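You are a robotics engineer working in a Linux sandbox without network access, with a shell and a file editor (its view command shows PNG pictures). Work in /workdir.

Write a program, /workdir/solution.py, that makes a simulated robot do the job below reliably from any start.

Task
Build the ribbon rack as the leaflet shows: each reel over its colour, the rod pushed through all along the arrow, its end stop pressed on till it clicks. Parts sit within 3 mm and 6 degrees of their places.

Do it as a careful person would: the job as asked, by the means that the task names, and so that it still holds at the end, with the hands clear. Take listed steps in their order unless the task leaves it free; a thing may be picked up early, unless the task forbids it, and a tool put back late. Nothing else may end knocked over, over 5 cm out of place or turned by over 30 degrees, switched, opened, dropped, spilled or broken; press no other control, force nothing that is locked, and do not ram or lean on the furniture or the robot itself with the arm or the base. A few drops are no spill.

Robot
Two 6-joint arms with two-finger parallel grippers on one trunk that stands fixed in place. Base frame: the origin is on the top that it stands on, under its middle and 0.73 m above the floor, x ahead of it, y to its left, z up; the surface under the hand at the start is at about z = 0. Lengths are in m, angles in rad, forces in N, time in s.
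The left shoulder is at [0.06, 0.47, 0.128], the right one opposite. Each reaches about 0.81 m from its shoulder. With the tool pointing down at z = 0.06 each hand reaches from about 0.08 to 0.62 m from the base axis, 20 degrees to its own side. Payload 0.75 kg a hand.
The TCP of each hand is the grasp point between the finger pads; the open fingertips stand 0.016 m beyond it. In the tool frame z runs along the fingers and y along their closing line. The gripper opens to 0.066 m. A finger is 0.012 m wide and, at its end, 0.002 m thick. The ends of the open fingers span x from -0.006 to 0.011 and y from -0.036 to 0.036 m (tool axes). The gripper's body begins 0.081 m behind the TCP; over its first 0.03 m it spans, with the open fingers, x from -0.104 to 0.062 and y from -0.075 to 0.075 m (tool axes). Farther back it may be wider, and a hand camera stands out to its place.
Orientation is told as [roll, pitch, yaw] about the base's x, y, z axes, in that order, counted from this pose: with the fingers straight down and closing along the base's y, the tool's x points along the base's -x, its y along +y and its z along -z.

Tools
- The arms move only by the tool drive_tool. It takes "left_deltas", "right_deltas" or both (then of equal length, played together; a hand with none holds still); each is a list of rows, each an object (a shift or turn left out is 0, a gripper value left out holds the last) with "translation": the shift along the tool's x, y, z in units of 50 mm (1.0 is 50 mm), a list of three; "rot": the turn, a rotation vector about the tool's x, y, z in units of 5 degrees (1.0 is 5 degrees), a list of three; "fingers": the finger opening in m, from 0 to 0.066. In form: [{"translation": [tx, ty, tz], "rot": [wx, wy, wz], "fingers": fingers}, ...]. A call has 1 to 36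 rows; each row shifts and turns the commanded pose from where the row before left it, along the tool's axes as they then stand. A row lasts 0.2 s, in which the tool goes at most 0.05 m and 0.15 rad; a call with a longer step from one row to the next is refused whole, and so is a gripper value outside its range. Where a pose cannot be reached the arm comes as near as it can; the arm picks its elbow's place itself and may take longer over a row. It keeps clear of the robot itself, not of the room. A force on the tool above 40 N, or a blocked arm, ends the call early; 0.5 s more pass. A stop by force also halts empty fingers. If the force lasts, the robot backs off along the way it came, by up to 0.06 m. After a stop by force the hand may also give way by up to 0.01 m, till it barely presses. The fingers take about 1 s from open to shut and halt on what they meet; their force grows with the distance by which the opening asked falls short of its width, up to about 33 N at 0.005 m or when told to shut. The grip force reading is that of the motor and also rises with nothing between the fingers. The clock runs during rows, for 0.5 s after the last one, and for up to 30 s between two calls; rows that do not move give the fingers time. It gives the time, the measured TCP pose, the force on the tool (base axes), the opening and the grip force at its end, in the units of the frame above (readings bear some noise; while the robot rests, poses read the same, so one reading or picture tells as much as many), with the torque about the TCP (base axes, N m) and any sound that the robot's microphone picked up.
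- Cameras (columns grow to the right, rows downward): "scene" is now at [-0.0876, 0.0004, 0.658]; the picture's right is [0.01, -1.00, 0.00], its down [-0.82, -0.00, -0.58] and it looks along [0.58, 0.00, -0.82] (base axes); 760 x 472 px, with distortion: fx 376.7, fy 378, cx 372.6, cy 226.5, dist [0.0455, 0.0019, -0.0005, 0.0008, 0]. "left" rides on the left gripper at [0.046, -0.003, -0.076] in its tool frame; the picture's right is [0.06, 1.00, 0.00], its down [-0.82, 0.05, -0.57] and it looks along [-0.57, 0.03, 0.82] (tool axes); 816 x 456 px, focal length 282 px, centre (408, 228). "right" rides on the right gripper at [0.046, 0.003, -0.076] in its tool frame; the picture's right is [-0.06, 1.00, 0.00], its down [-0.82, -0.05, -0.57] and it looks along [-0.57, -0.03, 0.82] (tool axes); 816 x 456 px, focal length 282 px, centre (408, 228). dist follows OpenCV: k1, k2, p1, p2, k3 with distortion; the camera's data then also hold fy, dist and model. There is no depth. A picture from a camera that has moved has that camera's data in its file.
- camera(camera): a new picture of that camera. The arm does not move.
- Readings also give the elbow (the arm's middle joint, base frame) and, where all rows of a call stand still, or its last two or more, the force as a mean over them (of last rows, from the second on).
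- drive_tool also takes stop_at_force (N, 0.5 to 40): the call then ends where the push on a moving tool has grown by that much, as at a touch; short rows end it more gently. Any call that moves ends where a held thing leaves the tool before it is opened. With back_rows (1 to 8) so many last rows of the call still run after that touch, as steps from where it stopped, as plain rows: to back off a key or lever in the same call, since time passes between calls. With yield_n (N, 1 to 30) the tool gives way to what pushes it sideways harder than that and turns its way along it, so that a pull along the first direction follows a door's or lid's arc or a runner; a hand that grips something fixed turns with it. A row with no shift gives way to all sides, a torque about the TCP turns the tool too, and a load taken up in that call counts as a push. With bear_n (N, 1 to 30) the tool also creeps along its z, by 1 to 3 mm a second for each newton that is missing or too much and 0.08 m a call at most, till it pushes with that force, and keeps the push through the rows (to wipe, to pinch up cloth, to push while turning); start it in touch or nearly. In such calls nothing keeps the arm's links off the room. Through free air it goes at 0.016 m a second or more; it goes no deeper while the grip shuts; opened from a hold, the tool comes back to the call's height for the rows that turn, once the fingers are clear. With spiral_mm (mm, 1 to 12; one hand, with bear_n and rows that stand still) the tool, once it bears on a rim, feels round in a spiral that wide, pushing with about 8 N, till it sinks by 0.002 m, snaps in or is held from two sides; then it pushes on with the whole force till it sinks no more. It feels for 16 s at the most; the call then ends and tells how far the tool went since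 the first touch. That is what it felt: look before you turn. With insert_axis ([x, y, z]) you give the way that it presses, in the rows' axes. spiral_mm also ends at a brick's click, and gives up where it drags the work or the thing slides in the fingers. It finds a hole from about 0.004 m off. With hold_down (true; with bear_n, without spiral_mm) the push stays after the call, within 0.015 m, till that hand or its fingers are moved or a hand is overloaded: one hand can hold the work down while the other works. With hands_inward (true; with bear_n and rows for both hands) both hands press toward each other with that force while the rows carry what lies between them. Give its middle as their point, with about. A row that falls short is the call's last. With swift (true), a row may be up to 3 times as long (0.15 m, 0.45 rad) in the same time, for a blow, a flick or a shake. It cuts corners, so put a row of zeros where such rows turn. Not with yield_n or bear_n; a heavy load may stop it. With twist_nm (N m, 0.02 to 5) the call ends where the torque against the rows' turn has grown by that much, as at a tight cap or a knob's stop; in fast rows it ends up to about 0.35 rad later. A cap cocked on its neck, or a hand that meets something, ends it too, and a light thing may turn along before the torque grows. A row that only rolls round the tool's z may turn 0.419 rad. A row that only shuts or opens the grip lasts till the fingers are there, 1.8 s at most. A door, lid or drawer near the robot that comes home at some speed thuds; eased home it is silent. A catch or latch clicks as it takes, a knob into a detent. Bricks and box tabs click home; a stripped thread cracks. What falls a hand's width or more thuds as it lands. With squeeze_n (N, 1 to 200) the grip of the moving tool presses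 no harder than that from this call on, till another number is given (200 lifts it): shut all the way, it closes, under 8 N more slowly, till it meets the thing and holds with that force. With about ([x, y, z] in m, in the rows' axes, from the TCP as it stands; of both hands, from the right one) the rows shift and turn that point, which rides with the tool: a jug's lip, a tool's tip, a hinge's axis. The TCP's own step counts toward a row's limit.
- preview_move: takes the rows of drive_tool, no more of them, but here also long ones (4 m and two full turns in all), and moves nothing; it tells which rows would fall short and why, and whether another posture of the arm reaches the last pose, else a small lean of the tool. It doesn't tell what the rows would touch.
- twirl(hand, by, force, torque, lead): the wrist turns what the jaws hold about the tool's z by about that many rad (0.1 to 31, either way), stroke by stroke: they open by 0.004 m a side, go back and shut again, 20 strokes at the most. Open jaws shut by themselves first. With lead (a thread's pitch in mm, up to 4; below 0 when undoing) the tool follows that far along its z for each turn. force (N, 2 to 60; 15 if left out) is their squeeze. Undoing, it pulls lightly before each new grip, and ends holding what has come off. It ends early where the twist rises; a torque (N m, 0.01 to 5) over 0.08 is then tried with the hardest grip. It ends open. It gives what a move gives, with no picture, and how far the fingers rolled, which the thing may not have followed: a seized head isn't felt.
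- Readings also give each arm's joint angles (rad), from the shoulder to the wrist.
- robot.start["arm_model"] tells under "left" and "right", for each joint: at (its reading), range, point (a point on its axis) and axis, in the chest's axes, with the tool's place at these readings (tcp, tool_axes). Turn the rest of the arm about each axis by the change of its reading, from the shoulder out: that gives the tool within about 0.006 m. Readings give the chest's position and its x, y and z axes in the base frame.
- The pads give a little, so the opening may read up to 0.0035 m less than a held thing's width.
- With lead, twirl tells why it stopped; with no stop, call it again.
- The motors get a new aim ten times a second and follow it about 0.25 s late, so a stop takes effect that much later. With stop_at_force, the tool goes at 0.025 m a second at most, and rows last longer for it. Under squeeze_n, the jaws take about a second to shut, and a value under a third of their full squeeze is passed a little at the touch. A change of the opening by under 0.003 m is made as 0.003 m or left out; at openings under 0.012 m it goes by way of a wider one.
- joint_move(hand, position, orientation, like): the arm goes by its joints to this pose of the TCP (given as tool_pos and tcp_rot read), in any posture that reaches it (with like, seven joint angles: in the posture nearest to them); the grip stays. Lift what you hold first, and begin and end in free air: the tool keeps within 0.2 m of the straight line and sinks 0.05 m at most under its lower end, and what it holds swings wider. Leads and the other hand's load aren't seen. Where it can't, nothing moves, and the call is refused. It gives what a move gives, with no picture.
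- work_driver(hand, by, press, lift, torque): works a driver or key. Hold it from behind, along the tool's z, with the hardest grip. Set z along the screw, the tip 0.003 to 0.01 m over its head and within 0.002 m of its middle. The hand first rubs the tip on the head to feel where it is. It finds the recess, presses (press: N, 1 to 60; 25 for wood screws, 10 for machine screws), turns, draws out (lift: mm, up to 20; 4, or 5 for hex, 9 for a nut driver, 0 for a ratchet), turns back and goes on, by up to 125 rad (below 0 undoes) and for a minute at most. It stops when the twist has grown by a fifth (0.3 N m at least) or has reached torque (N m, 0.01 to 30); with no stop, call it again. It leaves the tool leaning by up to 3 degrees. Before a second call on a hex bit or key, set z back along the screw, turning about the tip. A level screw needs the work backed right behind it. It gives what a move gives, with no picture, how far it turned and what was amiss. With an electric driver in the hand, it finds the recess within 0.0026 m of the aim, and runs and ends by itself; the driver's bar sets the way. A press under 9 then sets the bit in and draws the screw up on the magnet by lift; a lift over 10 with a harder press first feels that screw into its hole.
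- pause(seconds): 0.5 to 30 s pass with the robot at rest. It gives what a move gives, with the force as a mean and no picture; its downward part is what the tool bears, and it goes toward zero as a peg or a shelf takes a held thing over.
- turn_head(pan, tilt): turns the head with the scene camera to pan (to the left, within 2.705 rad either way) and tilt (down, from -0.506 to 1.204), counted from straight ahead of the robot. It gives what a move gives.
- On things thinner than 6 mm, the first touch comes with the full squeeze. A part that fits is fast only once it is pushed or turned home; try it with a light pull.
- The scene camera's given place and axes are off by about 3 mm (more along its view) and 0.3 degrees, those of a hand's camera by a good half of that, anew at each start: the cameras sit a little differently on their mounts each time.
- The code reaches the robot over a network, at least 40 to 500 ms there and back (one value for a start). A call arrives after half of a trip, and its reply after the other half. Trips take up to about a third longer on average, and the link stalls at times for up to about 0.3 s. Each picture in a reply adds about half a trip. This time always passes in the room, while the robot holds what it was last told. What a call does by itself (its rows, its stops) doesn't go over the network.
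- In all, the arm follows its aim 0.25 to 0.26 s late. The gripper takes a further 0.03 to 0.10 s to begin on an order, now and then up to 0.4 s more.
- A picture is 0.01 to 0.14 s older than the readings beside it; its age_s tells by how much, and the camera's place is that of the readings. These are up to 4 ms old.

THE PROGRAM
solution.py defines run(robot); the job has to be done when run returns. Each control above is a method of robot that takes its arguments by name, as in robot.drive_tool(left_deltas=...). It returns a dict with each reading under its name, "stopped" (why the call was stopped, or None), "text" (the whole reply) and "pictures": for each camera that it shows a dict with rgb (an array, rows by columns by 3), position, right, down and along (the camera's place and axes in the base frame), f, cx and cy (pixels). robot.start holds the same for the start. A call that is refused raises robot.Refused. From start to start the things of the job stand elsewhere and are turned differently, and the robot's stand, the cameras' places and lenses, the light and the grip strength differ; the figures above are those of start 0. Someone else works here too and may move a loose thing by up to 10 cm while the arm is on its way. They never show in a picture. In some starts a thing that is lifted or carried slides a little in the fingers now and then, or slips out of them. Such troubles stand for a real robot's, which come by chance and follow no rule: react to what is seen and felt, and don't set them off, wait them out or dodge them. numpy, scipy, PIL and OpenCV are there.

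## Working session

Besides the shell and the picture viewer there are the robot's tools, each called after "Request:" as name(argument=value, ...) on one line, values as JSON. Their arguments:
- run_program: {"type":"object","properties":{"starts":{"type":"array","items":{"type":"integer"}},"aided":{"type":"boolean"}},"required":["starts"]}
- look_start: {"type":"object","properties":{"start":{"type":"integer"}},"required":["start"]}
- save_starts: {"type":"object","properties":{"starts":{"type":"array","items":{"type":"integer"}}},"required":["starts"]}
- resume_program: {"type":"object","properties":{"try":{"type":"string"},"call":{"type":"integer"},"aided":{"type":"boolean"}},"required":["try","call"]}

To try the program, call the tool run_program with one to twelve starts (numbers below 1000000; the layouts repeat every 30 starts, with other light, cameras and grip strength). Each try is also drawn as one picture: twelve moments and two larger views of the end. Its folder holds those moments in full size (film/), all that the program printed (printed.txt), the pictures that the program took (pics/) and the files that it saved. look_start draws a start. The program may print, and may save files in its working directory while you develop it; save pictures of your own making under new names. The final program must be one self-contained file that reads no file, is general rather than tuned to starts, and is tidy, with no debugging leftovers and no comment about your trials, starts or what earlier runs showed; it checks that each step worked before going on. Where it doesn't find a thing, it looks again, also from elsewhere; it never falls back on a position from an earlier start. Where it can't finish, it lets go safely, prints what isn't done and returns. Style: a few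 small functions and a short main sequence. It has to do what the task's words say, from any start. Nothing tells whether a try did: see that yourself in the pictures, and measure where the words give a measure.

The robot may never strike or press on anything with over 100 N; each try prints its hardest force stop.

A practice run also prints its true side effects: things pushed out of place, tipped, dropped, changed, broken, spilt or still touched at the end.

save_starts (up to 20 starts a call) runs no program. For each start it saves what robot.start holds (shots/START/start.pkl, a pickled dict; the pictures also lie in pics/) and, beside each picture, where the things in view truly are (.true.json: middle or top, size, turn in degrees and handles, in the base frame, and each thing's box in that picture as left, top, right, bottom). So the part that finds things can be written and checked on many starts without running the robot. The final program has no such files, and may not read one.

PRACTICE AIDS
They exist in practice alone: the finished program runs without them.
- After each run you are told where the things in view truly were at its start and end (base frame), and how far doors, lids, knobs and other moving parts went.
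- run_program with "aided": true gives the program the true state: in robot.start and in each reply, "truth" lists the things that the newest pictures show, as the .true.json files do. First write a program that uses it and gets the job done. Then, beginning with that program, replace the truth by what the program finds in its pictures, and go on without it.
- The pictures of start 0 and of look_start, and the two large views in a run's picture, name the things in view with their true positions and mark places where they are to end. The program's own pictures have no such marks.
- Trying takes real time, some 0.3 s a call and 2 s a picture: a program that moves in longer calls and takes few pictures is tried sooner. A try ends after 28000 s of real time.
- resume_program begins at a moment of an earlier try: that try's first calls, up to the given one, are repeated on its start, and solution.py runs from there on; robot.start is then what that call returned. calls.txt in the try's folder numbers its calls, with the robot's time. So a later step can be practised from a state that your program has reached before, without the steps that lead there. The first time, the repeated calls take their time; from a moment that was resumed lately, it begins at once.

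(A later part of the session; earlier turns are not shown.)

```bash
cd /workdir; cat src/36_kit* src/40_arm* src/50_hand*
```

```text
class Kit(list):
    """All the things, each group laid out as it is packed, till a picture tells where it stands."""

    def __init__(self):
        def thing(name, shape, on=None, at=(0, 0, 0)):
            self.append(Body(name, shape, step(*at), on))
            return self[-1]
        super().__init__()
        self.base, self.bar = thing('base', BASE), thing('guide bar', BAR)
        tray = thing('divider tray', DIVIDER_TRAY)
        self.dividers = [thing('divider', DIVIDER, tray, (44 * (i - 2.5), 0, 6)) for i in range(6)]
        tray = thing('rod tray', ROD_TRAY)
        self.rod, self.stop = thing('rod', ROD, tray, (0, 0, 25)), thing('end stop', STOP, tray, (0, -51, 16))
        self.scale = thing('scale', SCALE, thing('scale holder', SCALE_TRAY), (0, 0, 4))
        tray = thing('reel tray', REEL_TRAY)
        self.reels = [thing('reel', ANY_REEL, tray, (55 * (i - 2), 0, 34)) for i in range(5)]

    def split(self, support):
        """A support with what rests on it, and all else."""
        return [b for b in self if b.on is support], [b for b in self if b.on is not support]

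    def locate(self, view, support, near=1.0):
        group, others = self.split(support)
        if support is self.reels[0].on and self.reels[0].name == 'reel':
            view.find(group, others)
            self.tell_colours(view)
            near = 0.03
        return view.find(group, others, near) > FOUND

    def tell_colours(self, view):
        costs = [[-view.resemblance([Body(name, shape, reel.pose)], [b for b in self if b is not reel])
                  for name, shape in REELS.items()] for reel in self.reels]
        note(np.round(costs, 2))  # dev
        for reel, index in zip(self.reels, linear_sum_assignment(costs)[1]):
            reel.name, reel.shape = list(REELS.items())[index]


# ---------------------------------------------------------------- the arms

DOWN = turn(y=180)
JOINT_LIMITS = np.array([(-170, 170), (-88, 78), (-99, 163), (-170, 170), (12, 123), (-171, 171)])
PLAY = np.array([(0.35, 0.5, 0.9, 0.35, 0.45, 0.4), (0, 2.5, 0.3, 0, 0, 0)])  # degrees, and more for each metre of reach
SAG = np.array([(0, -0.4, 0.5, 0, 0, 0), (0, 2.9, -0.3, 0, 0, 0)])
HAND_CORNERS = np.array([(x, y, -60) for x in (-20, 20) for y in (-52, 52)] + [(-63, 0, -160)]) * MM
RUN_UP = np.array([0.3, 0.8, 0.5, 0.5, 0.5, 0.5])
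STIFFNESS = np.array([1.25, 5, 5.2, 1.05, 1.4, 0.5])  # N m for each degree


class Trouble(Exception):
    """A step did not work out."""


class Arm:
    """One arm as its motors read it: kinematics, the pose last commanded (aim) and the lag of its joints."""

    def __init__(self, robot, side):
        self.robot, self.side, self.sign = robot, side, 1 if side == 'left' else -1
        model = robot.start['arm_model'][side]
        points = np.array([model['point'][i] for i in (1, 3, 5)] + [model['tcp']])
        self.shoulder = points[0] + robot.start['chest position']
        self.links = norm(np.diff(points, axis=0), axis=1)
        self.take(robot.start)
        self.aim, self.goal, self.sag = self.reading, self.reading, np.zeros(6)

    def take(self, reply):
        self.reply, self.opening = reply, reply[self.side + '_gripper_width']
        self.force = np.array(reply[self.side + '_contact_force'])
        self.reading = shift(*reply[self.side + '_tool_pos'])
        self.reading[:3, :3] = Rotation.from_euler('xyz', reply[self.side + '_tcp_rot']).as_matrix() @ DOWN[:3, :3]

    @property
    def joints(self):
        return self.inverse(self.reading)

    def forward(self, q):
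        upper, fore, hand = self.links
        return (shift(*self.shoulder) @ turn(z=q[0]) @ turn(y=q[1]) @ shift(z=upper) @ turn(y=q[2]) @ shift(z=fore)
                @ turn(z=q[3]) @ turn(y=q[4]) @ turn(z=q[5]) @ shift(z=hand))

    def inverse(self, pose):
        upper, fore, hand = self.links
        x, y, z = wrist = pose[:3, 3] - hand * pose[:3, 2] - self.shoulder
        elbow = np.arccos(np.clip((wrist @ wrist - upper ** 2 - fore ** 2) / (2 * upper * fore), -1, 1))
        lean = np.arctan2(np.hypot(x, y), z) - np.arctan2(fore * np.sin(elbow), upper + fore * np.cos(elbow))
        q = np.degrees([np.arctan2(y, x), lean, elbow])
        rest = (turn(z=q[0]) @ turn(y=q[1] + q[2])).T @ pose
        angles = np.arctan2(rest[1, 2], rest[0, 2]), np.arccos(min(rest[2, 2], 1)), np.arctan2(rest[2, 1], -rest[2, 0])
        return np.concatenate([q, np.degrees(angles)])

    def room(self, pose):
        """Degrees left to the nearest end of a joint, or steps of 2 mm to the full stretch; below zero is out of reach."""
        q, wrist = self.inverse(pose), pose[:3, 3] - self.links[2] * pose[:3, 2] - self.shoulder
        stretch = (0.993 * self.links[:2].sum() - norm(wrist)) / (2 * MM)
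        return min((q - JOINT_LIMITS[:, 0]).min(), (JOINT_LIMITS[:, 1] - q).min(), stretch)

    def clearance(self, pose):
        """Steps of 2 mm between the hand and the foot of its arm or the trunk."""
        corners = apply(pose, HAND_CORNERS)
        to_foot = norm(corners[:, :2] - self.shoulder[:2], axis=1) - 0.15 + 0.32 * corners[:, 2]
        return min(to_foot.min(), norm(corners[:, :2], axis=1).min() - 0.08) / (2 * MM)

    def reaches(self, pose):
        """Asks the robot whether it can come down to this pose, and go a little nearer to its shoulder."""
        inward = (self.shoulder - pose[:3, 3]) * (1, 1, 0)
        line = self.line(self.aim, step(z=100) @ pose, 1)
        aims = [line[len(line) // 2], line[-1], shift(*4 * MM * inward / norm(inward)) @ pose]
        return 'fall short' not in self.robot.preview_move(**{self.side + '_deltas': self.rows(aims)})['text']

    def strain(self, force):
        """How far each joint has to be aimed ahead for the tool to push with this force."""
        q = self.joints
        shifts = np.array([(self.forward(q + nudge) - self.forward(q))[:3, 3] for nudge in 0.01 * np.eye(6)])
        return shifts @ force / np.radians(0.01) / STIFFNESS

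    def rows(self, aims):
        steps = [between(a, b) for a, b in zip([self.aim] + aims, aims)]
        return [{'translation': (s[:3] / 0.05).tolist(), 'rot': (s[3:] / 5).tolist()} for s in steps]

    def play_out(self, aims, **options):
        """Commands these poses, one a row."""
        for first in range(0, len(aims), 36):
            part = aims[first:first + 36]
            self.take(self.robot.drive_tool(**{self.side + '_deltas': self.rows(part)}, **options))
            self.aim = part[-1]
            if self.reply['stopped'] or 'out of reach' in self.reply['text']:
                self.aim = self.goal = self.reading
                note(self.reply['text'][:300])  # dev
                raise Trouble(f"the {self.side} arm was stopped: {self.reply['stopped'] or 'out of reach'}")

    def line(self, start, goal, pace):
        """Poses on a straight line; the tool turns the way round that the joints allow."""
        first, last = self.inverse(start), self.inverse(goal)
        swing = max(norm(between(start, goal)[3:]), abs(last[5] - first[5]) + abs(last[0] - first[0]))
        count = int(max(norm(goal[:3, 3] - start[:3, 3]) / pace, swing / 5.5)) + 1
        poses = []
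        for part in np.arange(1, count + 1) / count:
            pose = self.forward(first + part * (last - first))
            pose[:3, 3] = start[:3, 3] + part * (goal[:3, 3] - start[:3, 3])
            poses.append(pose)
        return poses

    def joint_path(self, poses, pace):
        line = poses[:1]
        for goal in poses[1:]:
            if self.room(goal) < -2:
                raise Trouble(f'the {self.side} arm cannot reach {goal[:3, 3].round(3)}')
            line += self.line(line[-1], goal, pace)
        return np.array([self.inverse(pose) for pose in line])

    def follow(self, path, **options):
        """Leads the joints along a path, each aimed ahead by its sag and by the play that friction gives it."""
        lag, aims = path[0] - self.inverse(self.aim), []
        for before, q in zip(path, path[1:]):
            most = np.minimum(8 * abs(q - before), 1)
            reach = 1, norm(self.forward(q)[:2, 3] - self.shoulder[:2])
            lag += np.clip(self.sag + reach @ (SAG - np.sign(q - before) * PLAY / 2) - lag, -most, most)
            aims.append(self.forward(q - lag))
        self.goal = self.forward(path[-1])
        self.play_out(aims, **options)

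    def run_up(self, goal, onward, gain):
        """Backs off, comes to the goal with each joint moving the way that leads onward, and learns from the miss."""
        q, now = self.inverse(goal), self.joints
        back = q - np.where(self.inverse(onward) > q, RUN_UP, -RUN_UP)
        steps = int(abs(back - now).max() / 0.8) + 2
        self.follow(np.vstack([np.linspace(now, back, steps + 1), np.linspace(back, q, 7)]))
        self.sag += gain * np.clip(self.joints - q, -0.6, 0.6)

    def grip(self, opening, **options):
        """Sets the fingers' opening in mm."""
        if opening == 0 or abs(opening * MM - self.opening) > 2 * MM:
            self.take(self.robot.drive_tool(**{self.side + '_deltas': [{'fingers': min(opening, 66) * MM}]}, **options))


# ---------------------------------------------------------------- the hands, steered by their cameras

FIRST_LOOK, NEXT_LOOK = (8, 8, 7, 3, 3, 3), (1.5, 1.5, 1.5, 0.7, 0.7, 0.7)
CLEAR = 0.105


class Lost(Trouble):
    """A thing is not where it was thought to be."""


class Hand(Arm):
    """An arm that knows from its pictures how far its tool truly lies from where it is read."""

    def __init__(self, robot, side, world):
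        self.world, self.mate, self.load, self.hold = world, None, None, None
        self.offset, self.skew = np.zeros(3), np.eye(3)
        super().__init__(robot, side)
        self.mount = inv(self.reading) @ View(robot.start['pictures'][side]).pose
        self.eye, self.home = self.mount, shift(0.3, 0.4 * self.sign, 0.26) @ DOWN

    @property
    def pose(self):
        pose = shift(*self.reading[:3, 3] + self.offset)
        pose[:3, :3] = self.skew @ self.reading[:3, :3]
        return pose

    @pose.setter
    def pose(self, pose):
        self.offset, self.skew = pose[:3, 3] - self.reading[:3, 3], pose[:3, :3] @ self.reading[:3, :3].T

    def take(self, reply):
        super().take(reply)
        if self.load:
            self.load.pose = self.pose @ self.hold

    def as_read(self, pose):
        read = shift(*pose[:3, 3] - self.offset)
        read[:3, :3] = self.skew.T @ pose[:3, :3]
        return read

    def carrying(self, pose):
        """Where the tool has to be for its load to have this pose."""
        return pose @ inv(self.hold)

    def raised(self, pose):
        """This tool pose, lifted till fingers and load pass over all things."""
        lowest = pose[2, 3] - 20 * MM
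        if self.load:
            lowest = min(lowest, apply(pose @ self.hold, self.load.shape.corners)[:, 2].min())
        return shift(z=max(CLEAR - lowest, 0)) @ pose

    def move(self, *goals, pace=0.025):
        self.follow(self.joint_path([self.reading] + [self.as_read(goal) for goal in goals], pace))

    def fly(self, goal):
        self.move(self.raised(self.pose), self.raised(goal), goal, pace=0.03)
        self.sag *= 0.5

    def feel(self, *goals, pace=0.002, **options):
        """Goes on from the last goal where it may touch something."""
        self.follow(self.joint_path([self.goal] + [self.as_read(goal) for goal in goals], pace), **options)

    def sink(self, goal, pace=0.002):
        """Goes down to a goal, and aims up to 6 mm lower where the hand stays above it. Returns that allowance."""
        extra = 0
        for _ in range(3):
            self.feel(shift(z=-extra) @ goal, pace=pace)
            short = self.pose[2, 3] - goal[2, 3]
            if short < 1.2 * MM or extra > 5 * MM:
                break
            extra = min(extra + short, 6 * MM)
        return shift(z=-extra)

    def settle(self, goal, onward, within, about=np.eye(4), tries=8):
        """Comes to the goal again and again till a frame on the tool misses by less than given (mm, degrees)."""
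        for attempt in range(tries):
            self.run_up(self.as_read(goal), self.as_read(onward), 0.7 / (1 + attempt / 4))
            miss = between(goal @ about, self.pose @ about)
            note('   settle', attempt, miss)  # dev
            if (abs(miss) < in_metres(within) * (1 + attempt / 8)).all():
                return

    def park(self):
        self.fly(self.home)

    def picture(self):
        view = View(self.robot.camera(camera=self.side)['pictures'][self.side])
        self.reading = view.pose @ inv(self.mount)
        return self.place_view(view)

    def place_view(self, view):
        view.pose = self.pose @ self.eye
        if self.load:
            self.load.pose = self.pose @ self.hold
        return view

    def clutter(self, bodies):
        """What may hide these bodies or lie behind them."""
        middle = self.pose[:3, 3]
        near = [b for b in self.world if b not in bodies and norm(b.pose[:3, 3] - middle) < 0.25 + b.shape.radius]
        return near + finger_bodies(self.pose, self.opening) + finger_bodies(self.mate.pose, self.mate.opening)

    def calibrate(self):
        """Finds from the open fingertips how the camera sits on the hand."""
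        view = self.picture()
        tips, roots = (finger_bodies(self.pose, self.opening, [kind]) for kind in (FINGERTIPS, FINGER_ROOTS))
        share, _, twist = fit(view, tips, roots, view.pose, in_metres((2, 2, 2, 0.2, 0.2, 0.2)))
        note('calibrate', share, twist)  # dev
        if share > 0.4:
            self.eye = self.eye @ inv(from_twist(twist))

    def sight(self, support, slack=NEXT_LOOK):
        """Takes a picture and corrects the tool's pose by a support and the things on it."""
        view, bodies = self.picture(), [b for b in self.world if b.on is support and not b.loose]
        for slack in dict.fromkeys((slack, FIRST_LOOK)):
            copies = [Body(b.name, b.shape, b.pose) for b in bodies]
            share, count, twist = fit(view, copies, self.clutter(bodies), self.pose, in_metres(slack), wide=slack[0] > 2)
            note('  sight', self.side, support.name, share, count, twist)  # dev
            if share > 0.3 and count > 40:
                self.pose = self.pose @ inv(from_twist(twist))
                return self.place_view(view)
        shot(self, view, 'lost')  # dev
        raise Lost(f'the {support.name} is not where it was')

    def measure(self, view, body, slack, least=0.3):
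        """Corrects the pose of a body and of what rests on it. The slack counts in its axes; a load turns about the fingers."""
        before = body.pose
        pivot = before @ shift(*inv(self.hold)[:3, 3]) if body is self.load else before
        share, count, twist = fit(view, [body], self.clutter([body]), pivot, in_metres(slack), wide=max(slack) > 2)
        note('  measure', self.side, body.name, share, count, twist)  # dev
        if share < least:
            body.pose = before
        for b in self.world:
            if b.on is body and b is not body:
                b.pose = body.pose @ inv(before) @ b.pose
        if body is self.load:
            self.hold = inv(self.pose) @ body.pose
        return share >= least
```

```bash
cd /workdir; cat src/60_handling* src/70_steps*
```

```text
# ---------------------------------------------------------------- picking and placing

FLIPS = np.eye(4), turn(z=180)
BETWEEN_PADS = 1, 0, 1, 0, 1, 0
ENOUGH_ROOM = 16


def lean(pitch):
    """A tool that closes along y and points down and, by the pitch, along x; its camera is on the side of -x."""
    return turn(y=-pitch) @ DOWN


Way = namedtuple('Way', 'cost grip width taken_as put_as')


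def worth(hand, way):
    """The least room that a way of moving a part leaves the arm, less the way's own cost."""
    poses = [hand.as_read(shift(z=z) @ pose @ way.grip) for pose in (way.taken_as, way.put_as) for z in (0, 0.095)]
    return min(*map(hand.room, poses), *map(hand.clearance, poses), ENOUGH_ROOM) - way.cost


def crowding(hand, part, way):
    """A cost for fingers that come within 3 mm of the table or of other things."""
    points = np.vstack([(FINGER_POINTS + (0, way.width / 2 + 5, 0)) * (1, side, 1) for side in (-1, 1)]) * MM
    gaps = [3 * MM]
    for tool in (way.taken_as @ way.grip, way.put_as @ way.grip):
        near = [b for b in hand.world if b is not part and norm(b.pose[:3, 3] - tool[:3, 3]) < b.shape.radius + 0.08]
        gaps += [apply(tool, points)[:, 2].min()] + [b.shape.distance(apply(inv(b.pose) @ tool, points)) for b in near]
    return 3 * (3 - min(gaps) / MM)


def best_way(hand, part, ways):
    for way in sorted(ways, key=lambda way: crowding(hand, part, way) - worth(hand, way))[:20]:
        hand.grip(way.width + 16)
        if all(hand.reaches(hand.as_read(pose @ way.grip)) for pose in (way.taken_as, way.put_as)):
            note(' WAY', hand.side, worth(hand, way), way.cost, crowding(hand, part, way), way.width, hand.inverse(way.taken_as @ way.grip).round().tolist(), hand.inverse(way.put_as @ way.grip).round().tolist())  # dev
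            return way
        note(' refused', worth(hand, way))  # dev
    raise Trouble(f'the {hand.side} arm finds no way to reach the {part.name} and its place')


def backed(tool, distance):
    """This tool pose, drawn back (mm) as steeply as it can go without moving along its closing line."""
    way = np.array([0, 0, 1]) - tool[2, 1] * tool[:3, 1]
    return step(*way * distance / norm(way)) @ tool


def grasp(hand, part, way, clear, slack=(1, 1, 0.3, 1, 1, 1), gap=10):
    """Comes down on a part from so far (mm) above its grip and shuts the fingers on it."""
    part.pose, grip, width = way.taken_as, way.grip, way.width
    hand.grip(width + 24)
    hand.fly(step(z=25 + 30 * abs((part.pose @ grip)[2, 1])) @ backed(part.pose @ grip, clear))
    hand.sight(part.on, FIRST_LOOK)
    hand.move(backed(part.pose @ grip, clear + 5))
    view = hand.sight(part.on)
    if not hand.measure(view, part, slack):
        shot(hand, view, 'missing')  # dev
        raise Lost(f'the {part.name} is not where it was')
    shot(hand, view, 'pick')  # dev
    goal = part.pose @ grip
    hand.grip(width + gap)
    hand.settle(backed(goal, clear), goal, (2, 1.5, 3, 1, 1, 1), tries=4)
    hand.sink(goal, pace=0.005)
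    note('  at part', between(part.pose, hand.pose @ inv(grip)))  # dev
    hand.grip(0)
    if not -4 < hand.opening / MM - width < 0.8:
        raise Lost(f'the {part.name} was not gripped')
    hand.load, hand.hold, part.on = part, from_twist(between(hand.pose, goal) * BETWEEN_PADS) @ inv(grip), None
    note('  hold', hand.opening * 1000, between(inv(grip), hand.hold))  # dev


def pick(hand, part, way, clear, **options):
    grasp(hand, part, way, clear, **options)
    hand.feel(step(z=15) @ hand.pose, pace=0.004)
    hand.move(hand.raised(hand.pose))


def let_go(hand, support, opening):
    part, hand.load = hand.load, None
    hand.grip(opening)
    part.on = support
    hand.feel(backed(hand.pose, 12), pace=0.003)
    hand.move(backed(hand.pose, 30))


def tilted(seat, corner, offset, tilt):
    """A pose off the seat by a shift (mm), and turned about a corner of the part."""
    return seat @ step(*np.add(corner, offset)) @ turn(*tilt) @ inv(step(*corner))


def insert(hand, base, seat, path, within, slip, short):
    """Leads the load along a path into its seat, again and again till it stops no more than so short (mm) of its end."""
    part = hand.load
    hand.fly(hand.carrying(step(z=25) @ path[0]))
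    hand.measure(hand.sight(base, FIRST_LOOK), part, slip)
    for attempt in range(6):
        hand.move(hand.carrying(step(z=4) @ path[0]), pace=0.008)
        view = hand.sight(base)
        hand.measure(view, part, slip)
        shot(hand, view, 'above')  # dev
        hand.settle(hand.carrying(path[0]), hand.carrying(path[1]), within, hand.hold)
        lower = hand.sink(hand.carrying(path[1]))
        if path[2:]:
            hand.feel(*[lower @ hand.carrying(pose) for pose in path[2:]])
        view = hand.sight(base)
        hand.measure(view, part, slip)
        shot(hand, view, 'in')  # dev
        note(' INSERT', part.name, attempt, between(seat, part.pose), hand.force)  # dev
        if part.pose[2, 3] < path[-1][2, 3] + short * MM:
            return
        hand.feel(step(z=15) @ hand.pose, pace=0.004)
    raise Trouble(f'the {part.name} does not go in')


def check_seated(hand, part, seat, slack):
    part.pose, support, part.on = seat, part.on, None
    view = hand.sight(support)
    seen, part.on = hand.measure(view, part, slack), support
    miss = between(seat, part.pose)
    note(' SEATED', part.name, seen, miss)  # dev
    shot(hand, view, 'seated')  # dev
    if not seen or norm(miss[:3]) > 3 * MM or norm(miss[3:]) > 5:
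        raise Lost(f'the {part.name} does not sit right')
    part.pose = seat


# ---------------------------------------------------------------- dividers and reels

def slot(base, x):
    return base.pose @ step(x, ROW, DECK - 12)


def cradle(base, x):
    return base.pose @ step(x, ROW, DECK + 29.3)


def divider_ways(pose, seat):
    grips = [(abs(pitch - 20) / 10, step(z=36) @ turn(z=90) @ lean(pitch), 12) for pitch in range(-30, 41, 10)]
    grips += [(9, step(z=36) @ lean(pitch), 46) for pitch in (-25, -10, 10, 25)]
    return [Way(*grip, pose @ a, seat @ b) for grip in grips for a in FLIPS for b in FLIPS]


def reel_ways(pose, seat):
    in_tray = pose[2, 3] < (DECK + 20) * MM
    return [Way(abs(pitch - 18) / 10 + abs(roll) / 30, step(0, -3, 20.5) @ turn(z=90) @ lean(pitch) @ step(-8, 0, -16), 24,
                pose @ a @ turn(x=roll), seat @ b)
            for pitch in range(2, 43, 8) for roll in ((-30, -15, 0) if in_tray else (0,)) for a in FLIPS for b in FLIPS]


def move_divider(hand, part, base, seat):
    way = best_way(hand, part, divider_ways(part.pose, seat))
    pick(hand, part, way, 45, gap=12)
    path = [tilted(way.put_as, (6, 23, 0), offset, (-5 * k, 5 * k)) for *offset, k in
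            ((-1, -3, 21, 1), (-1, -3, 9, 1), (1.5, 2, 7, 1), (1, 1.5, 4, 0.4), (0, 0, 1, 0))]
    insert(hand, base, way.put_as, path, (0.8, 1.5, 3.5, 1, 1, 0.8), (1, 0.5, 0.2, 1, 0.5, 0.5), 4.5)
    let_go(hand, base, way.width + 12)
    check_seated(hand, part, way.put_as, (1, 0.3, 2, 1, 1, 1))


def move_reel(hand, part, base, seat):
    way = best_way(hand, part, reel_ways(part.pose, seat))
    pick(hand, part, way, 15)
    path = [way.put_as @ step(z=z) for z in (52, 3.5)]
    insert(hand, base, way.put_as, path, (0.7, 2, 3, 9, 1, 1), (1, 0.5, 0.5, 0.01, 0.5, 0.5), 6)
    let_go(hand, base, 32)
    check_seated(hand, part, way.put_as, (1, 0.3, 2, 0.01, 1, 1))


def deliver(hands, part, base, seat, free_seats, ways, move):
    """Brings a part to its seat with one hand or, where none reaches both, by way of a free seat."""
    def value(plan):
        return min(max(worth(hand, way) for way in ways(a, b)) for hand, a, b in plan) - 7 * len(plan)
    plans = [[(hand, part.pose, seat)] for hand in hands]
    first, second = sorted(hands, key=lambda hand: norm(hand.shoulder - part.pose[:3, 3]))
    plan = max(plans + [[(first, part.pose, via), (second, via, seat)] for via in free_seats], key=value)
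    note('PLAN', part.name, [(hand.side, round(max(worth(hand, way) for way in ways(a, b))), round((inv(base.pose) @ b)[0, 3] * 1000)) for hand, a, b in plan])  # dev
    for hand, _, goal in plan:
        make_way(hands, hand)
        move(hand, part, base, goal)


def make_way(hands, worker):
    for hand in hands:
        if hand is not worker and hand.pose[1, 3] * hand.sign < 0.3:
            hand.park()


def from_the_right(base, places):
    return sorted(places, key=lambda x: slot(base, x)[1, 3])


def set_dividers(hands, base, dividers):
    places = from_the_right(base, SLOTS)
    for index, (x, part) in enumerate(zip(places, dividers)):
        deliver(hands, part, base, slot(base, x), [slot(base, via) for via in places[index + 1:]], divider_ways, move_divider)


def set_reels(hands, base, reels):
    places = from_the_right(base, reels)
    for index, x in enumerate(places):
        deliver(hands, reels[x], base, cradle(base, x), [cradle(base, via) for via in places[index + 1:]], reel_ways, move_reel)
```

```bash
cd /workdir; cat src/75_rod* src/78_bar* src/90_main*
```

```text
# ---------------------------------------------------------------- rod and end stop

HEAD, THREAD, ROUND = -116, 229, 21.6
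ROLLS = 0, -15, 15, -30, 30, -42, 42


def rod_seat(base):
    return base.pose @ step(2.8, ROW, AXLE - 0.8) @ turn(z=180)


def threaded(base, depth, tip=0, head=6):
    """The rod with its tip so deep behind the first divider's face, and its two ends so much too high (mm)."""
    return tilted(rod_seat(base), (125.5, 0, 0), (depth - THREAD, 0, tip), (0, np.degrees((head - tip) / 240)))


def tips_below(pitch, depth):
    """A leaning grip whose lowest fingertip corner reaches so far (mm) below the part's axis."""
    angle = np.radians(pitch)
    return lean(pitch) @ step(-2, 0, (depth - 6 * abs(np.sin(angle))) / np.cos(angle) - 15.7)


def round_ways(pose, seat, grip, pitches, depths, rolls=ROLLS, seat_rolls=(0,), width=ROUND):
    """Grips across a round part that lies along x; about its own axis it may be taken and put at any angle."""
    return [Way(abs(pitch - pitches[0]) / 8 + (abs(a) + abs(b)) / 10 + (depths[0] - depth) / 2, grip @ tips_below(pitch, depth),
                width, pose @ turn(x=a), seat @ turn(x=b))
            for pitch in pitches for depth in depths for a in rolls for b in seat_rolls]


def lookouts(hand, base):
    """Poses from which a hand sees the arrow's end of the rack: from right above the axle, and from the robot's side."""
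    side = -np.sign(base.pose[0, 1])
    above = [base.pose @ step(x, ROW, 150) @ lean(pitch) for x in (20, -20, -60) for pitch in (20, 35)]
    beside = [base.pose @ step(x, ROW + 100 * side, 100) @ turn(z=-side * yaw) @ lean(pitch)
              for x, yaw in ((60, 36), (20, 30), (-20, 26)) for pitch in (45, 35)]
    return [max(poses, key=lambda pose: min(hand.room(pose), ENOUGH_ROOM)) for poses in (above, beside)]


def aim_rod(hand, base, slack):
    """The other hand looks where the rod is: sideways and lengthways from above, then its height from the side."""
    mate, rod, fixed = hand.mate, hand.load, 0.01
    mate.grip(66)
    slacks = (7, slack, fixed, fixed, fixed, slack / 4), (fixed, fixed, slack, fixed, slack / 4, fixed)
    for lookout, free in zip(lookouts(mate, base), slacks):
        mate.fly(lookout)
        hand.take(mate.reply)
        view = mate.sight(base, FIRST_LOOK)
        seen = mate.measure(view, rod, free)
        shot(mate, view, 'rod', [rod])  # dev
        if not seen:
            raise Lost(f'the rod is not seen in the {hand.side} hand')
        hand.pose = hand.carrying(rod.pose)


def push_rod(hand, base, depth, low):
    """Pushes the rod on, its tip aimed so low (mm). The other hand's picture tells how far (mm) the rack went along."""
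    hand.feel(hand.carrying(threaded(base, depth, -low, 6 - depth / 57)), pace=0.003)
    before = base.pose
    hand.mate.measure(hand.mate.picture(), base, (7, 2, 0.01, 0.01, 0.01, 1))
    note(' PUSH', depth, between(before, base.pose), between(rod_seat(base), hand.load.pose), hand.force)  # dev
    return -between(before, base.pose)[0] / MM


def enter_rod(hand, base):
    for attempt in range(5):
        for slack in (12, 3):
            hand.move(hand.carrying(threaded(base, -45, slack - 3, slack + 3)), pace=0.008)
            aim_rod(hand, base, slack)
        start, onward = (hand.carrying(threaded(base, depth)) for depth in (-9, 0))
        hand.settle(start, onward, (3, 1, 1, 9, 0.6, 0.6), hand.hold @ step(125.5))
        if all(push_rod(hand, base, depth, low) < 2 for depth, low in ((4, 0), (12, 1))):
            return
    raise Trouble('the rod does not find the first hole')


def set_rod(hand, base, rod):
    pick(hand, rod, best_way(hand, rod, round_ways(rod.pose, threaded(base, 0), step(HEAD), (30, 20, 40), (12, 8))), 25)
    hand.fly(hand.carrying(threaded(base, -60, 30, 30)))
    enter_rod(hand, base)
    depth, jams = 12, 0
    while jams < 6 and depth < THREAD + 20:
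        depth += 18 if depth < THREAD - 30 else 5
        if push_rod(hand, base, depth, 5 + jams) > 1.5:
            if depth > THREAD - 12:
                break
            depth, jams = depth - 25, jams + 1
            push_rod(hand, base, depth, 5 + jams)
    else:
        raise Trouble('the rod does not go through')
    hand.feel(hand.carrying(threaded(base, depth - 4, 0, 0)))
    let_go(hand, base, 34)
    rod.pose = rod_seat(base)


def lay_in_groove(hand, base, stop):
    """Lays the end stop where the other hand can take it."""
    seats = [base.pose @ step(x, GROOVE, DECK + 10.7) @ turn(z=180) for x in (0, 30, -30, 60)]
    seat = max(seats, key=lambda seat: min(ENOUGH_ROOM, *(h.room(seat @ lean(20 * -h.sign)) for h in (hand, hand.mate))))
    way = best_way(hand, stop, round_ways(stop.pose, seat, step(), (10, 0, 20, -10, 30), (5.5,), (0,), (0, -15, 15)))
    pick(hand, stop, way, 20)
    path = [step(z=z) @ way.put_as for z in (12, 0)]
    insert(hand, base, way.put_as, path, (3, 1, 3, 9, 2, 2), (1, 0.2, 1, 0.01, 1, 0.5), 2)
    let_go(hand, base, 28)
    stop.pose = seat


def stop_seat(base):
    return rod_seat(base) @ step(120.5)


def press_together(hands, relaxed, force):
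    """The first hand pushes with this force and the second against it. Tells whether something clicked."""
    rows = {}
    for hand, q, sign in zip(hands, relaxed, (1, -1)):
        aims = [hand.forward(a) for a in np.linspace(hand.inverse(hand.aim), q + hand.strain(sign * force), 5)[1:]]
        rows[hand.side + '_deltas'], hand.aim = hand.rows(aims) + [{}], aims[-1]
    reply = hands[0].robot.drive_tool(**rows)
    for hand in hands:
        hand.take(reply)
        hand.aim, hand.goal = hand.reading if reply['stopped'] else hand.aim, hand.reading
    note(' PRESS', norm(force), reply.get('heard'), reply['stopped'], hands[0].force, hands[1].force)  # dev
    return bool(reply.get('heard'))


def press_stop(hand, base, stop):
    """Leads the stop onto the tip and presses, harder and harder, against the hand at the head till it clicks."""
    hands, seat, slip = (hand, hand.mate), stop_seat(base), (1, 0.2, 1, 0.01, 1, 0.5)
    hand.fly(hand.carrying(seat @ step(45, 0, 30)))
    hand.measure(hand.sight(base, FIRST_LOOK), stop, slip)
    for attempt in range(4):
        hand.move(hand.carrying(seat @ step(32, 0, 12)), pace=0.008)
        view = hand.sight(base)
        hand.measure(view, stop, slip)
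        shot(hand, view, 'before')  # dev
        hand.settle(hand.carrying(seat @ step(22)), hand.carrying(seat), (3, 1, 1, 9, 1.5, 1.5), hand.hold)
        hand.feel(hand.carrying(seat @ step(6)))
        relaxed = [h.inverse(h.aim) for h in hands]
        for force in (6, 11, 16, 20, 24, 28, 33):
            clicked = press_together(hands, relaxed, -force * seat[:3, 0])
            note('   at', between(seat, stop.pose))  # dev
            if clicked or between(seat, stop.pose)[0] > 9 * MM:
                break
        press_together(hands, relaxed, np.zeros(3))
        if clicked:
            return
        hand.feel(hand.carrying(seat @ step(30)), pace=0.004)
    raise Trouble('the end stop does not click')


def set_stop(hand, base, rod, stop):
    mate, seat = hand.mate, stop_seat(base)
    ways = round_ways(stop.pose, seat, turn(z=180), (30, 20, 40), (8,), (0, 15, -15))
    pick(hand, stop, best_way(hand, stop, ways), 20, slack=(3, 3, 0.3, 0.01, 0.5, 3))
    hand.fly(hand.carrying(seat @ step(70, 0, 60)))
    ways = round_ways(rod.pose, rod.pose, step(HEAD - 1), (30, 20, 40), (10,), (0,))
    grasp(mate, rod, best_way(mate, rod, ways), 25, slack=(2, 0.3, 0.3, 0.01, 0.1, 0.1))
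    mate.load, rod.on = None, base
    press_stop(hand, base, stop)
    let_go(hand, base, 34)
    mate.load, mate.hold = rod, inv(mate.pose) @ rod.pose
    let_go(mate, base, 34)
    stop.pose, rod.pose = seat, rod_seat(base)


# ---------------------------------------------------------------- guide bar and scale

GROOVE_DEPTH = 12


def bar_seat(base):
    return base.pose @ step(0, PEGS[0][1], DECK + 4)


def bar_ways(pose, seat):
    """Grips near one end, from where the camera sees along the bar to its other end."""
    return [Way(abs(pitch - 25) / 8, step(-100) @ tips_below(pitch, -2), 14, pose @ a, seat @ b)
            for pitch in (5, 15, 25, 35, 45) for a in FLIPS for b in FLIPS]


def move_bar(hand, bar, base, seat):
    way = best_way(hand, bar, bar_ways(bar.pose, seat))
    pick(hand, bar, way, 20)
    path = [tilted(way.put_as, (-115, 0, 0), (0, 0, z), (0, -pitch)) for z, pitch in ((20, 1), (9, 1), (1, 0))]
    insert(hand, base, way.put_as, path, (1.2, 0.7, 2, 2, 0.6, 0.25), (1, 0.3, 1, 0.3, 1.5, 0.5), 3)
    let_go(hand, base, 22)
    check_seated(hand, bar, way.put_as, (0.5, 0.5, 1, 0.3, 1.5, 0.3))


def scale_seat(base):
    return base.pose @ step(0, GROOVE, DECK - GROOVE_DEPTH)


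def scale_ways(pose, seat):
    return [Way(abs(pitch - 15) / 8, step(-85, 0, 30) @ tips_below(pitch, 16), 3, pose @ a, seat @ a)
            for pitch in (-5, 5, 15, 25, 35, 45) for a in FLIPS]


def move_scale(hand, scale, base, seat):
    way = best_way(hand, scale, scale_ways(scale.pose, seat))
    pick(hand, scale, way, 25, gap=14)
    away = np.sign(way.put_as[:3, 1] @ base.pose[:3, 1])
    path = [tilted(way.put_as, (-101.6, -1.45 * away, 0), (x, y * away, GROOVE_DEPTH + z), (roll * away, -pitch))
            for x, y, z, roll, pitch in ((4, -0.5, 6, 10, 4), (4, -0.5, -3, 10, 4), (-2, 0, -6, 2, 4), (-1.5, 0, -8, 0, 1), (0, 0, -11, 0, 0))]
    insert(hand, base, way.put_as, path, (2, 0.6, 2, 1, 0.6, 0.3), (1.5, 0.3, 1.5, 0.5, 3, 0.5), 8)
    let_go(hand, base, 12)
    check_seated(hand, scale, way.put_as, (0.5, 0.3, 2, 1, 1, 0.3))


# ---------------------------------------------------------------- the job

GLANCES = (0, 0), (0.3, 0.08), (-0.3, 0.08), (0, -0.15)


def survey(robot, kit, supports, near):
    """Finds these supports with the things on them, turning the head to look again where one is missed."""
    pan, tilt = robot.start['head pan, tilt']
    for glance, (aside, down) in enumerate(GLANCES):
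        if glance:
            robot.turn_head(pan=pan + aside, tilt=tilt + down)
        view = Overview(robot.camera(camera='scene')['pictures']['scene'])
        supports = [support for support in supports if not kit.locate(view, support, near)]
        overview(view, kit)  # dev
        if not supports:
            return
    raise Trouble(f'the {supports[0].name} is not found')


def get_ready(robot, kit):
    hands = [Hand(robot, side, kit) for side in ('left', 'right')]
    hands[0].mate, hands[1].mate = hands[::-1]
    for hand in hands:
        hand.take(robot.joint_move(hand=hand.side, position=hand.home[:3, 3].tolist(), orientation=[0, 0, 0]))
        hand.aim = hand.goal = hand.home
        hand.calibrate()
    survey(robot, kit, [b for b in kit if b.on is b], 1.0)
    return hands


def set_axle(hands, kit):
    head, tip = hands[::-1] if kit.base.pose[1, 0] < 0 else hands
    set_rod(head, kit.base, kit.rod)
    tip.park()
    for reel in kit.reels:
        reel.pose, reel.loose = step(z=2) @ reel.pose, True
    kit.rod.loose = kit.stop.loose = True


def set_end(hands, kit):
    head, tip = hands[::-1] if kit.base.pose[1, 0] < 0 else hands
    kit.stop.loose = False
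    lay_in_groove(head, kit.base, kit.stop)
    head.park()
    set_stop(tip, kit.base, kit.rod, kit.stop)
    kit.stop.loose = True


STEPS = (('dividers', lambda hands, kit: set_dividers(hands, kit.base, sorted(kit.dividers, key=lambda b: b.pose[1, 3]))),
         ('reels', lambda hands, kit: set_reels(hands, kit.base, {CRADLES[reel.name]: reel for reel in kit.reels})),
         ('rod', set_axle), ('end stop', set_end),
         ('guide bar', lambda hands, kit: deliver(hands, kit.bar, kit.base, bar_seat(kit.base), [], bar_ways, move_bar)),
         ('scale', lambda hands, kit: deliver(hands, kit.scale, kit.base, scale_seat(kit.base), [], scale_ways, move_scale)))


def run(robot):
    robot = Counted(robot)  # dev
    kit = Kit()
    hands = get_ready(robot, kit)
    for name, task in STEPS:
        try:
            save(name, kit, hands)  # dev
            task(hands, kit)
        except Trouble as trouble:
            print('TROUBLE', name, trouble)
            break
    for hand in hands:
        hand.park()
```

```bash
cd /workdir; ls runs | tail -20; ls runs/042_start61 | head -80; cat mont.py; tail -60 runs/042_start61/log.txt
```

```text
037_start19
038_start19
039_start19
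040_start19
041_start30
041_start31
041_start32
041_start33
041_start34
041_start35
041_start36
041_start37
041_start38
041_start39
042_start60
042_start61
042_start62
042_start63
043_start62
044_start62
calls.txt
d000_scene.jpg
d001_pick.jpg
d002_above.jpg
d003_in.jpg
d004_seated.jpg
d005_pick.jpg
d006_above.jpg
d007_in.jpg
d008_seated.jpg
d009_pick.jpg
d010_above.jpg
d011_in.jpg
d012_seated.jpg
d013_pick.jpg
d014_above.jpg
d015_in.jpg
d016_seated.jpg
d017_pick.jpg
d018_above.jpg
d019_in.jpg
d020_seated.jpg
d021_pick.jpg
d022_above.jpg
d023_in.jpg
d024_seated.jpg
d025_pick.jpg
d026_above.jpg
d027_in.jpg
d028_seated.jpg
d029_pick.jpg
d030_above.jpg
d031_in.jpg
d032_seated.jpg
d033_pick.jpg
d034_above.jpg
d035_in.jpg
d036_seated.jpg
d037_pick.jpg
d038_above.jpg
d039_in.jpg
d040_seated.jpg
d041_pick.jpg
d042_above.jpg
d043_in.jpg
d044_seated.jpg
d045_pick.jpg
d046_above.jpg
d047_in.jpg
d048_seated.jpg
d049_pick.jpg
d050_above.jpg
d051_in.jpg
d052_seated.jpg
d053_pick.jpg
d054_above.jpg
d055_in.jpg
d056_seated.jpg
d057_pick.jpg
d058_above.jpg
d059_in.jpg
d060_seated.jpg
d061_pick.jpg
d062_above.jpg
d063_in.jpg
d064_seated.jpg
d065_pick.jpg
d066_above.jpg
d067_in.jpg
d068_seated.jpg
d069_pick.jpg
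d070_rod.jpg
d071_rod.jpg
d072_rod.jpg
d073_rod.jpg
dividers.state
film
film.png
log.pkl
log.txt
import sys, cv2, pickle, numpy as np
def load(f):
    if f.endswith('.pkl'):
        d = pickle.load(open(f,'rb')); a = d['pic']['rgb'][..., ::-1]; cam = d.get('cam')
    else:
        a = cv2.imread(f); cam = 'scene' if 'scene' in f else 'h'
    return a
def mont(files, cols=2, scale=1.0, out='v/a.png', crop=None, rot=False):
    ims = []
    for f in files:
        a = load(f) if isinstance(f, str) else f
        if crop: a = a[crop[1]:crop[3], crop[0]:crop[2]]
        if rot: a = cv2.rotate(a, cv2.ROTATE_180)
        a = cv2.resize(a, None, fx=scale, fy=scale, interpolation=cv2.INTER_CUBIC if scale > 1 else cv2.INTER_AREA)
        if isinstance(f, str): cv2.putText(a, f.split('/')[-1][:-4], (3, 14), 0, 0.5, (0, 255, 255), 1)
        ims.append(a)
    H = max(a.shape[0] for a in ims); W = max(a.shape[1] for a in ims)
    R = -(-len(ims)//cols)
    m = np.zeros((R*H, cols*W, 3), np.uint8)
    for i, a in enumerate(ims):
        m[i//cols*H:i//cols*H+a.shape[0], i%cols*W:i%cols*W+a.shape[1]] = a
    cv2.imwrite(out, m)
if __name__ == '__main__':
    import argparse
    p = argparse.ArgumentParser(); p.add_argument('files', nargs='+'); p.add_argument('-c', type=int, default=2); p.add_argument('-s', type=float, default=1); p.add_argument('-o', default='v/a.png'); p.add_argument('-k', type=int, nargs=4); p.add_argument('-r', action='store_true')
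    a = p.parse_args(); mont(a.files, a.c, a.s, a.o, a.k, a.r)
   settle 0 [1.7 -0.3 -0.3 -0.3 0.2 0.2]
  at part [-0.7 -0.4 -0.7 0.2 0.3 -0.1]
  hold 20.40 [0.4 0.0 1.2 0.0 -0.1 0.0]
  sight left base 0.77 648 [-5.5 7.3 -10.0 1.4 0.6 -1.3]
  measure left rod 0.88 59 [-0.1 4.6 -0.0 -0.0 -0.0 1.5]
  [d070_rod call 525]
  sight left base 0.61 780 [9.8 2.9 4.8 2.1 0.5 0.2]
  measure left rod 0.59 88 [0.0 0.0 0.5 -0.0 0.1 0.0]
  [d071_rod call 527]
  sight left base 0.82 709 [-11.5 0.2 -5.6 -2.0 0.8 -0.6]
  measure left rod 0.92 57 [-1.8 -0.7 -0.0 0.0 -0.0 -0.1]
  [d072_rod call 530]
  sight left base 0.60 793 [12.0 3.4 4.4 2.2 -0.0 0.1]
  measure left rod 0.67 94 [0.0 -0.0 -1.4 0.0 0.7 0.0]
  [d073_rod call 532]
   settle 0 [0.2 1.9 -3.0 0.3 0.4 0.2]
   settle 1 [-0.8 0.9 -1.9 0.4 -0.0 0.1]
   settle 2 [0.3 0.7 -0.7 0.0 -0.0 0.1]
  measure left base 0.82 216 [0.1 -0.2 0.0 -0.0 -0.0 0.1]
 PUSH 4 [0.1 -0.2 0.0 -0.0 -0.0 0.1] [-225.5 -0.0 2.6 -0.1 1.5 0.0] [11.6 -0.1 -3. ]
  measure left base 0.81 212 [0.1 0.0 0.0 -0.0 -0.0 0.0]
 PUSH 12 [0.1 0.0 0.0 -0.0 -0.0 0.0] [-218.5 0.2 3.1 0.0 1.5 -0.0] [11.6 -0.6 -2.9]
  measure left base 0.82 214 [-0.2 0.5 0.0 -0.0 -0.0 -0.1]
 PUSH 30 [-0.2 0.5 0.0 -0.0 -0.0 -0.1] [-200.5 -0.3 1.5 -0.0 2.3 -0.1] [ 8.4 -0.3 -2.5]
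  measure left base 0.82 218 [0.1 -0.1 0.0 -0.0 -0.0 0.0]
 PUSH 48 [0.1 -0.1 0.0 -0.0 -0.0 0.0] [-183.9 -0.4 1.6 -0.3 2.6 -0.2] [10.2  0.2 -1.6]
  measure left base 0.84 216 [0.3 0.1 0.0 0.0 -0.0 -0.1]
 PUSH 66 [0.3 0.1 0.0 0.0 -0.0 -0.1] [-164.7 -0.9 1.4 -0.1 2.6 -0.3] [ 0.6 -1.2 -1.3]
  measure left base 0.83 225 [0.0 0.0 0.0 0.0 -0.0 -0.0]
 PUSH 84 [0.0 0.0 0.0 0.0 -0.0 -0.0] [-147.0 -1.8 1.0 -0.2 2.2 -0.3] [-8.1 -2.9  0.6]
  measure left base 0.85 219 [0.1 0.1 0.0 0.0 -0.0 -0.1]
 PUSH 102 [0.1 0.1 0.0 0.0 -0.0 -0.1] [-129.5 -1.9 -0.2 -0.2 2.3 -0.2] [-7.5 -3.8  1.1]
  measure left base 0.84 224 [-0.2 0.0 0.0 0.0 -0.0 0.0]
 PUSH 120 [-0.2 0.0 0.0 0.0 -0.0 0.0] [-112.6 -1.9 -1.0 -0.2 2.3 -0.3] [-8.1 -3.7  1.6]
  measure left base 0.86 220 [0.1 0.1 0.0 0.0 -0.0 -0.0]
 PUSH 138 [0.1 0.1 0.0 0.0 -0.0 -0.0] [-93.3 -1.4 -1.0 -0.0 2.2 -0.3] [-6.9 -4.9  0.4]
  measure left base 0.82 230 [-0.1 -0.1 0.0 0.0 -0.0 0.0]
 PUSH 156 [-0.1 -0.1 0.0 0.0 -0.0 0.0] [-77.0 -1.7 -1.3 -0.1 2.2 -0.5] [-7.2 -5.1  1. ]
  measure left base 0.86 223 [0.1 -0.2 0.0 0.0 -0.0 0.1]
 PUSH 174 [0.1 -0.2 0.0 0.0 -0.0 0.1] [-60.7 -2.5 -1.1 -0.2 2.0 -0.7] [-8.5 -5.7  0.7]
  measure left base 0.84 233 [-0.1 -0.1 0.0 0.0 -0.0 0.0]
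 PUSH 192 [-0.1 -0.1 0.0 0.0 -0.0 0.0] [-41.1 -2.8 -2.2 -0.3 1.9 -0.4] [-8.9 -5.1 -1. ]
  measure left base 0.86 220 [0.1 0.1 0.0 0.0 -0.0 -0.0]
 PUSH 210 [0.1 0.1 0.0 0.0 -0.0 -0.0] [-23.6 -2.5 -2.2 -0.0 1.8 -0.6] [-8.1 -6.2  1.4]
  measure left base 0.82 232 [-0.1 -0.0 0.0 0.0 -0.0 0.0]
 PUSH 215 [-0.1 -0.0 0.0 0.0 -0.0 0.0] [-20.2 -2.9 -3.4 -0.1 1.9 -0.3] [-7.7 -7.2  0.9]
  measure left base 0.81 235 [-0.1 -0.0 0.0 0.0 -0.0 -0.0]
 PUSH 220 [-0.1 -0.0 0.0 0.0 -0.0 -0.0] [-13.0 -2.7 -3.3 -0.0 1.9 -0.5] [-6.8 -5.9  0.5]
  measure left base 0.82 223 [0.3 0.2 0.0 0.0 -0.0 -0.1]
 PUSH 225 [0.3 0.2 0.0 0.0 -0.0 -0.1] [-7.8 -2.7 -2.6 -0.0 1.9 -0.4] [-7.4 -6.7  0.9]
  measure left base 0.81 233 [-0.1 -0.1 0.0 0.0 -0.0 0.0]
 PUSH 230 [-0.1 -0.1 0.0 0.0 -0.0 0.0] [-3.5 -2.4 -2.3 0.1 1.9 -0.5] [-8.2 -6.9  0.5]
  measure left base 0.85 228 [0.1 0.2 0.0 0.0 -0.0 -0.0]
 PUSH 235 [0.1 0.2 0.0 0.0 -0.0 -0.0] [0.9 -2.6 -3.0 -0.1 2.0 -0.3] [-8.9 -9.   1. ]
  measure left base 0.83 228 [0.0 -0.0 0.0 0.0 -0.0 0.0]
 PUSH 240 [0.0 -0.0 0.0 0.0 -0.0 0.0] [1.9 -3.5 -3.6 -0.4 2.1 -0.1] [ -9.3 -11.5   3.6]
  measure left base 0.82 235 [-0.2 -0.1 0.0 0.0 -0.0 0.0]
 PUSH 245 [-0.2 -0.1 0.0 0.0 -0.0 0.0] [2.1 -4.4 -3.9 -0.5 2.3 -0.1] [-11.6 -14.7   4.3]
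  measure left base 0.83 223 [-0.8 0.8 0.0 0.0 -0.0 0.3]
 PUSH 250 [-0.8 0.8 0.0 0.0 -0.0 0.3] [2.7 -6.3 -3.9 -0.6 2.3 -0.5] [-13.3 -18.2   6.4]
```

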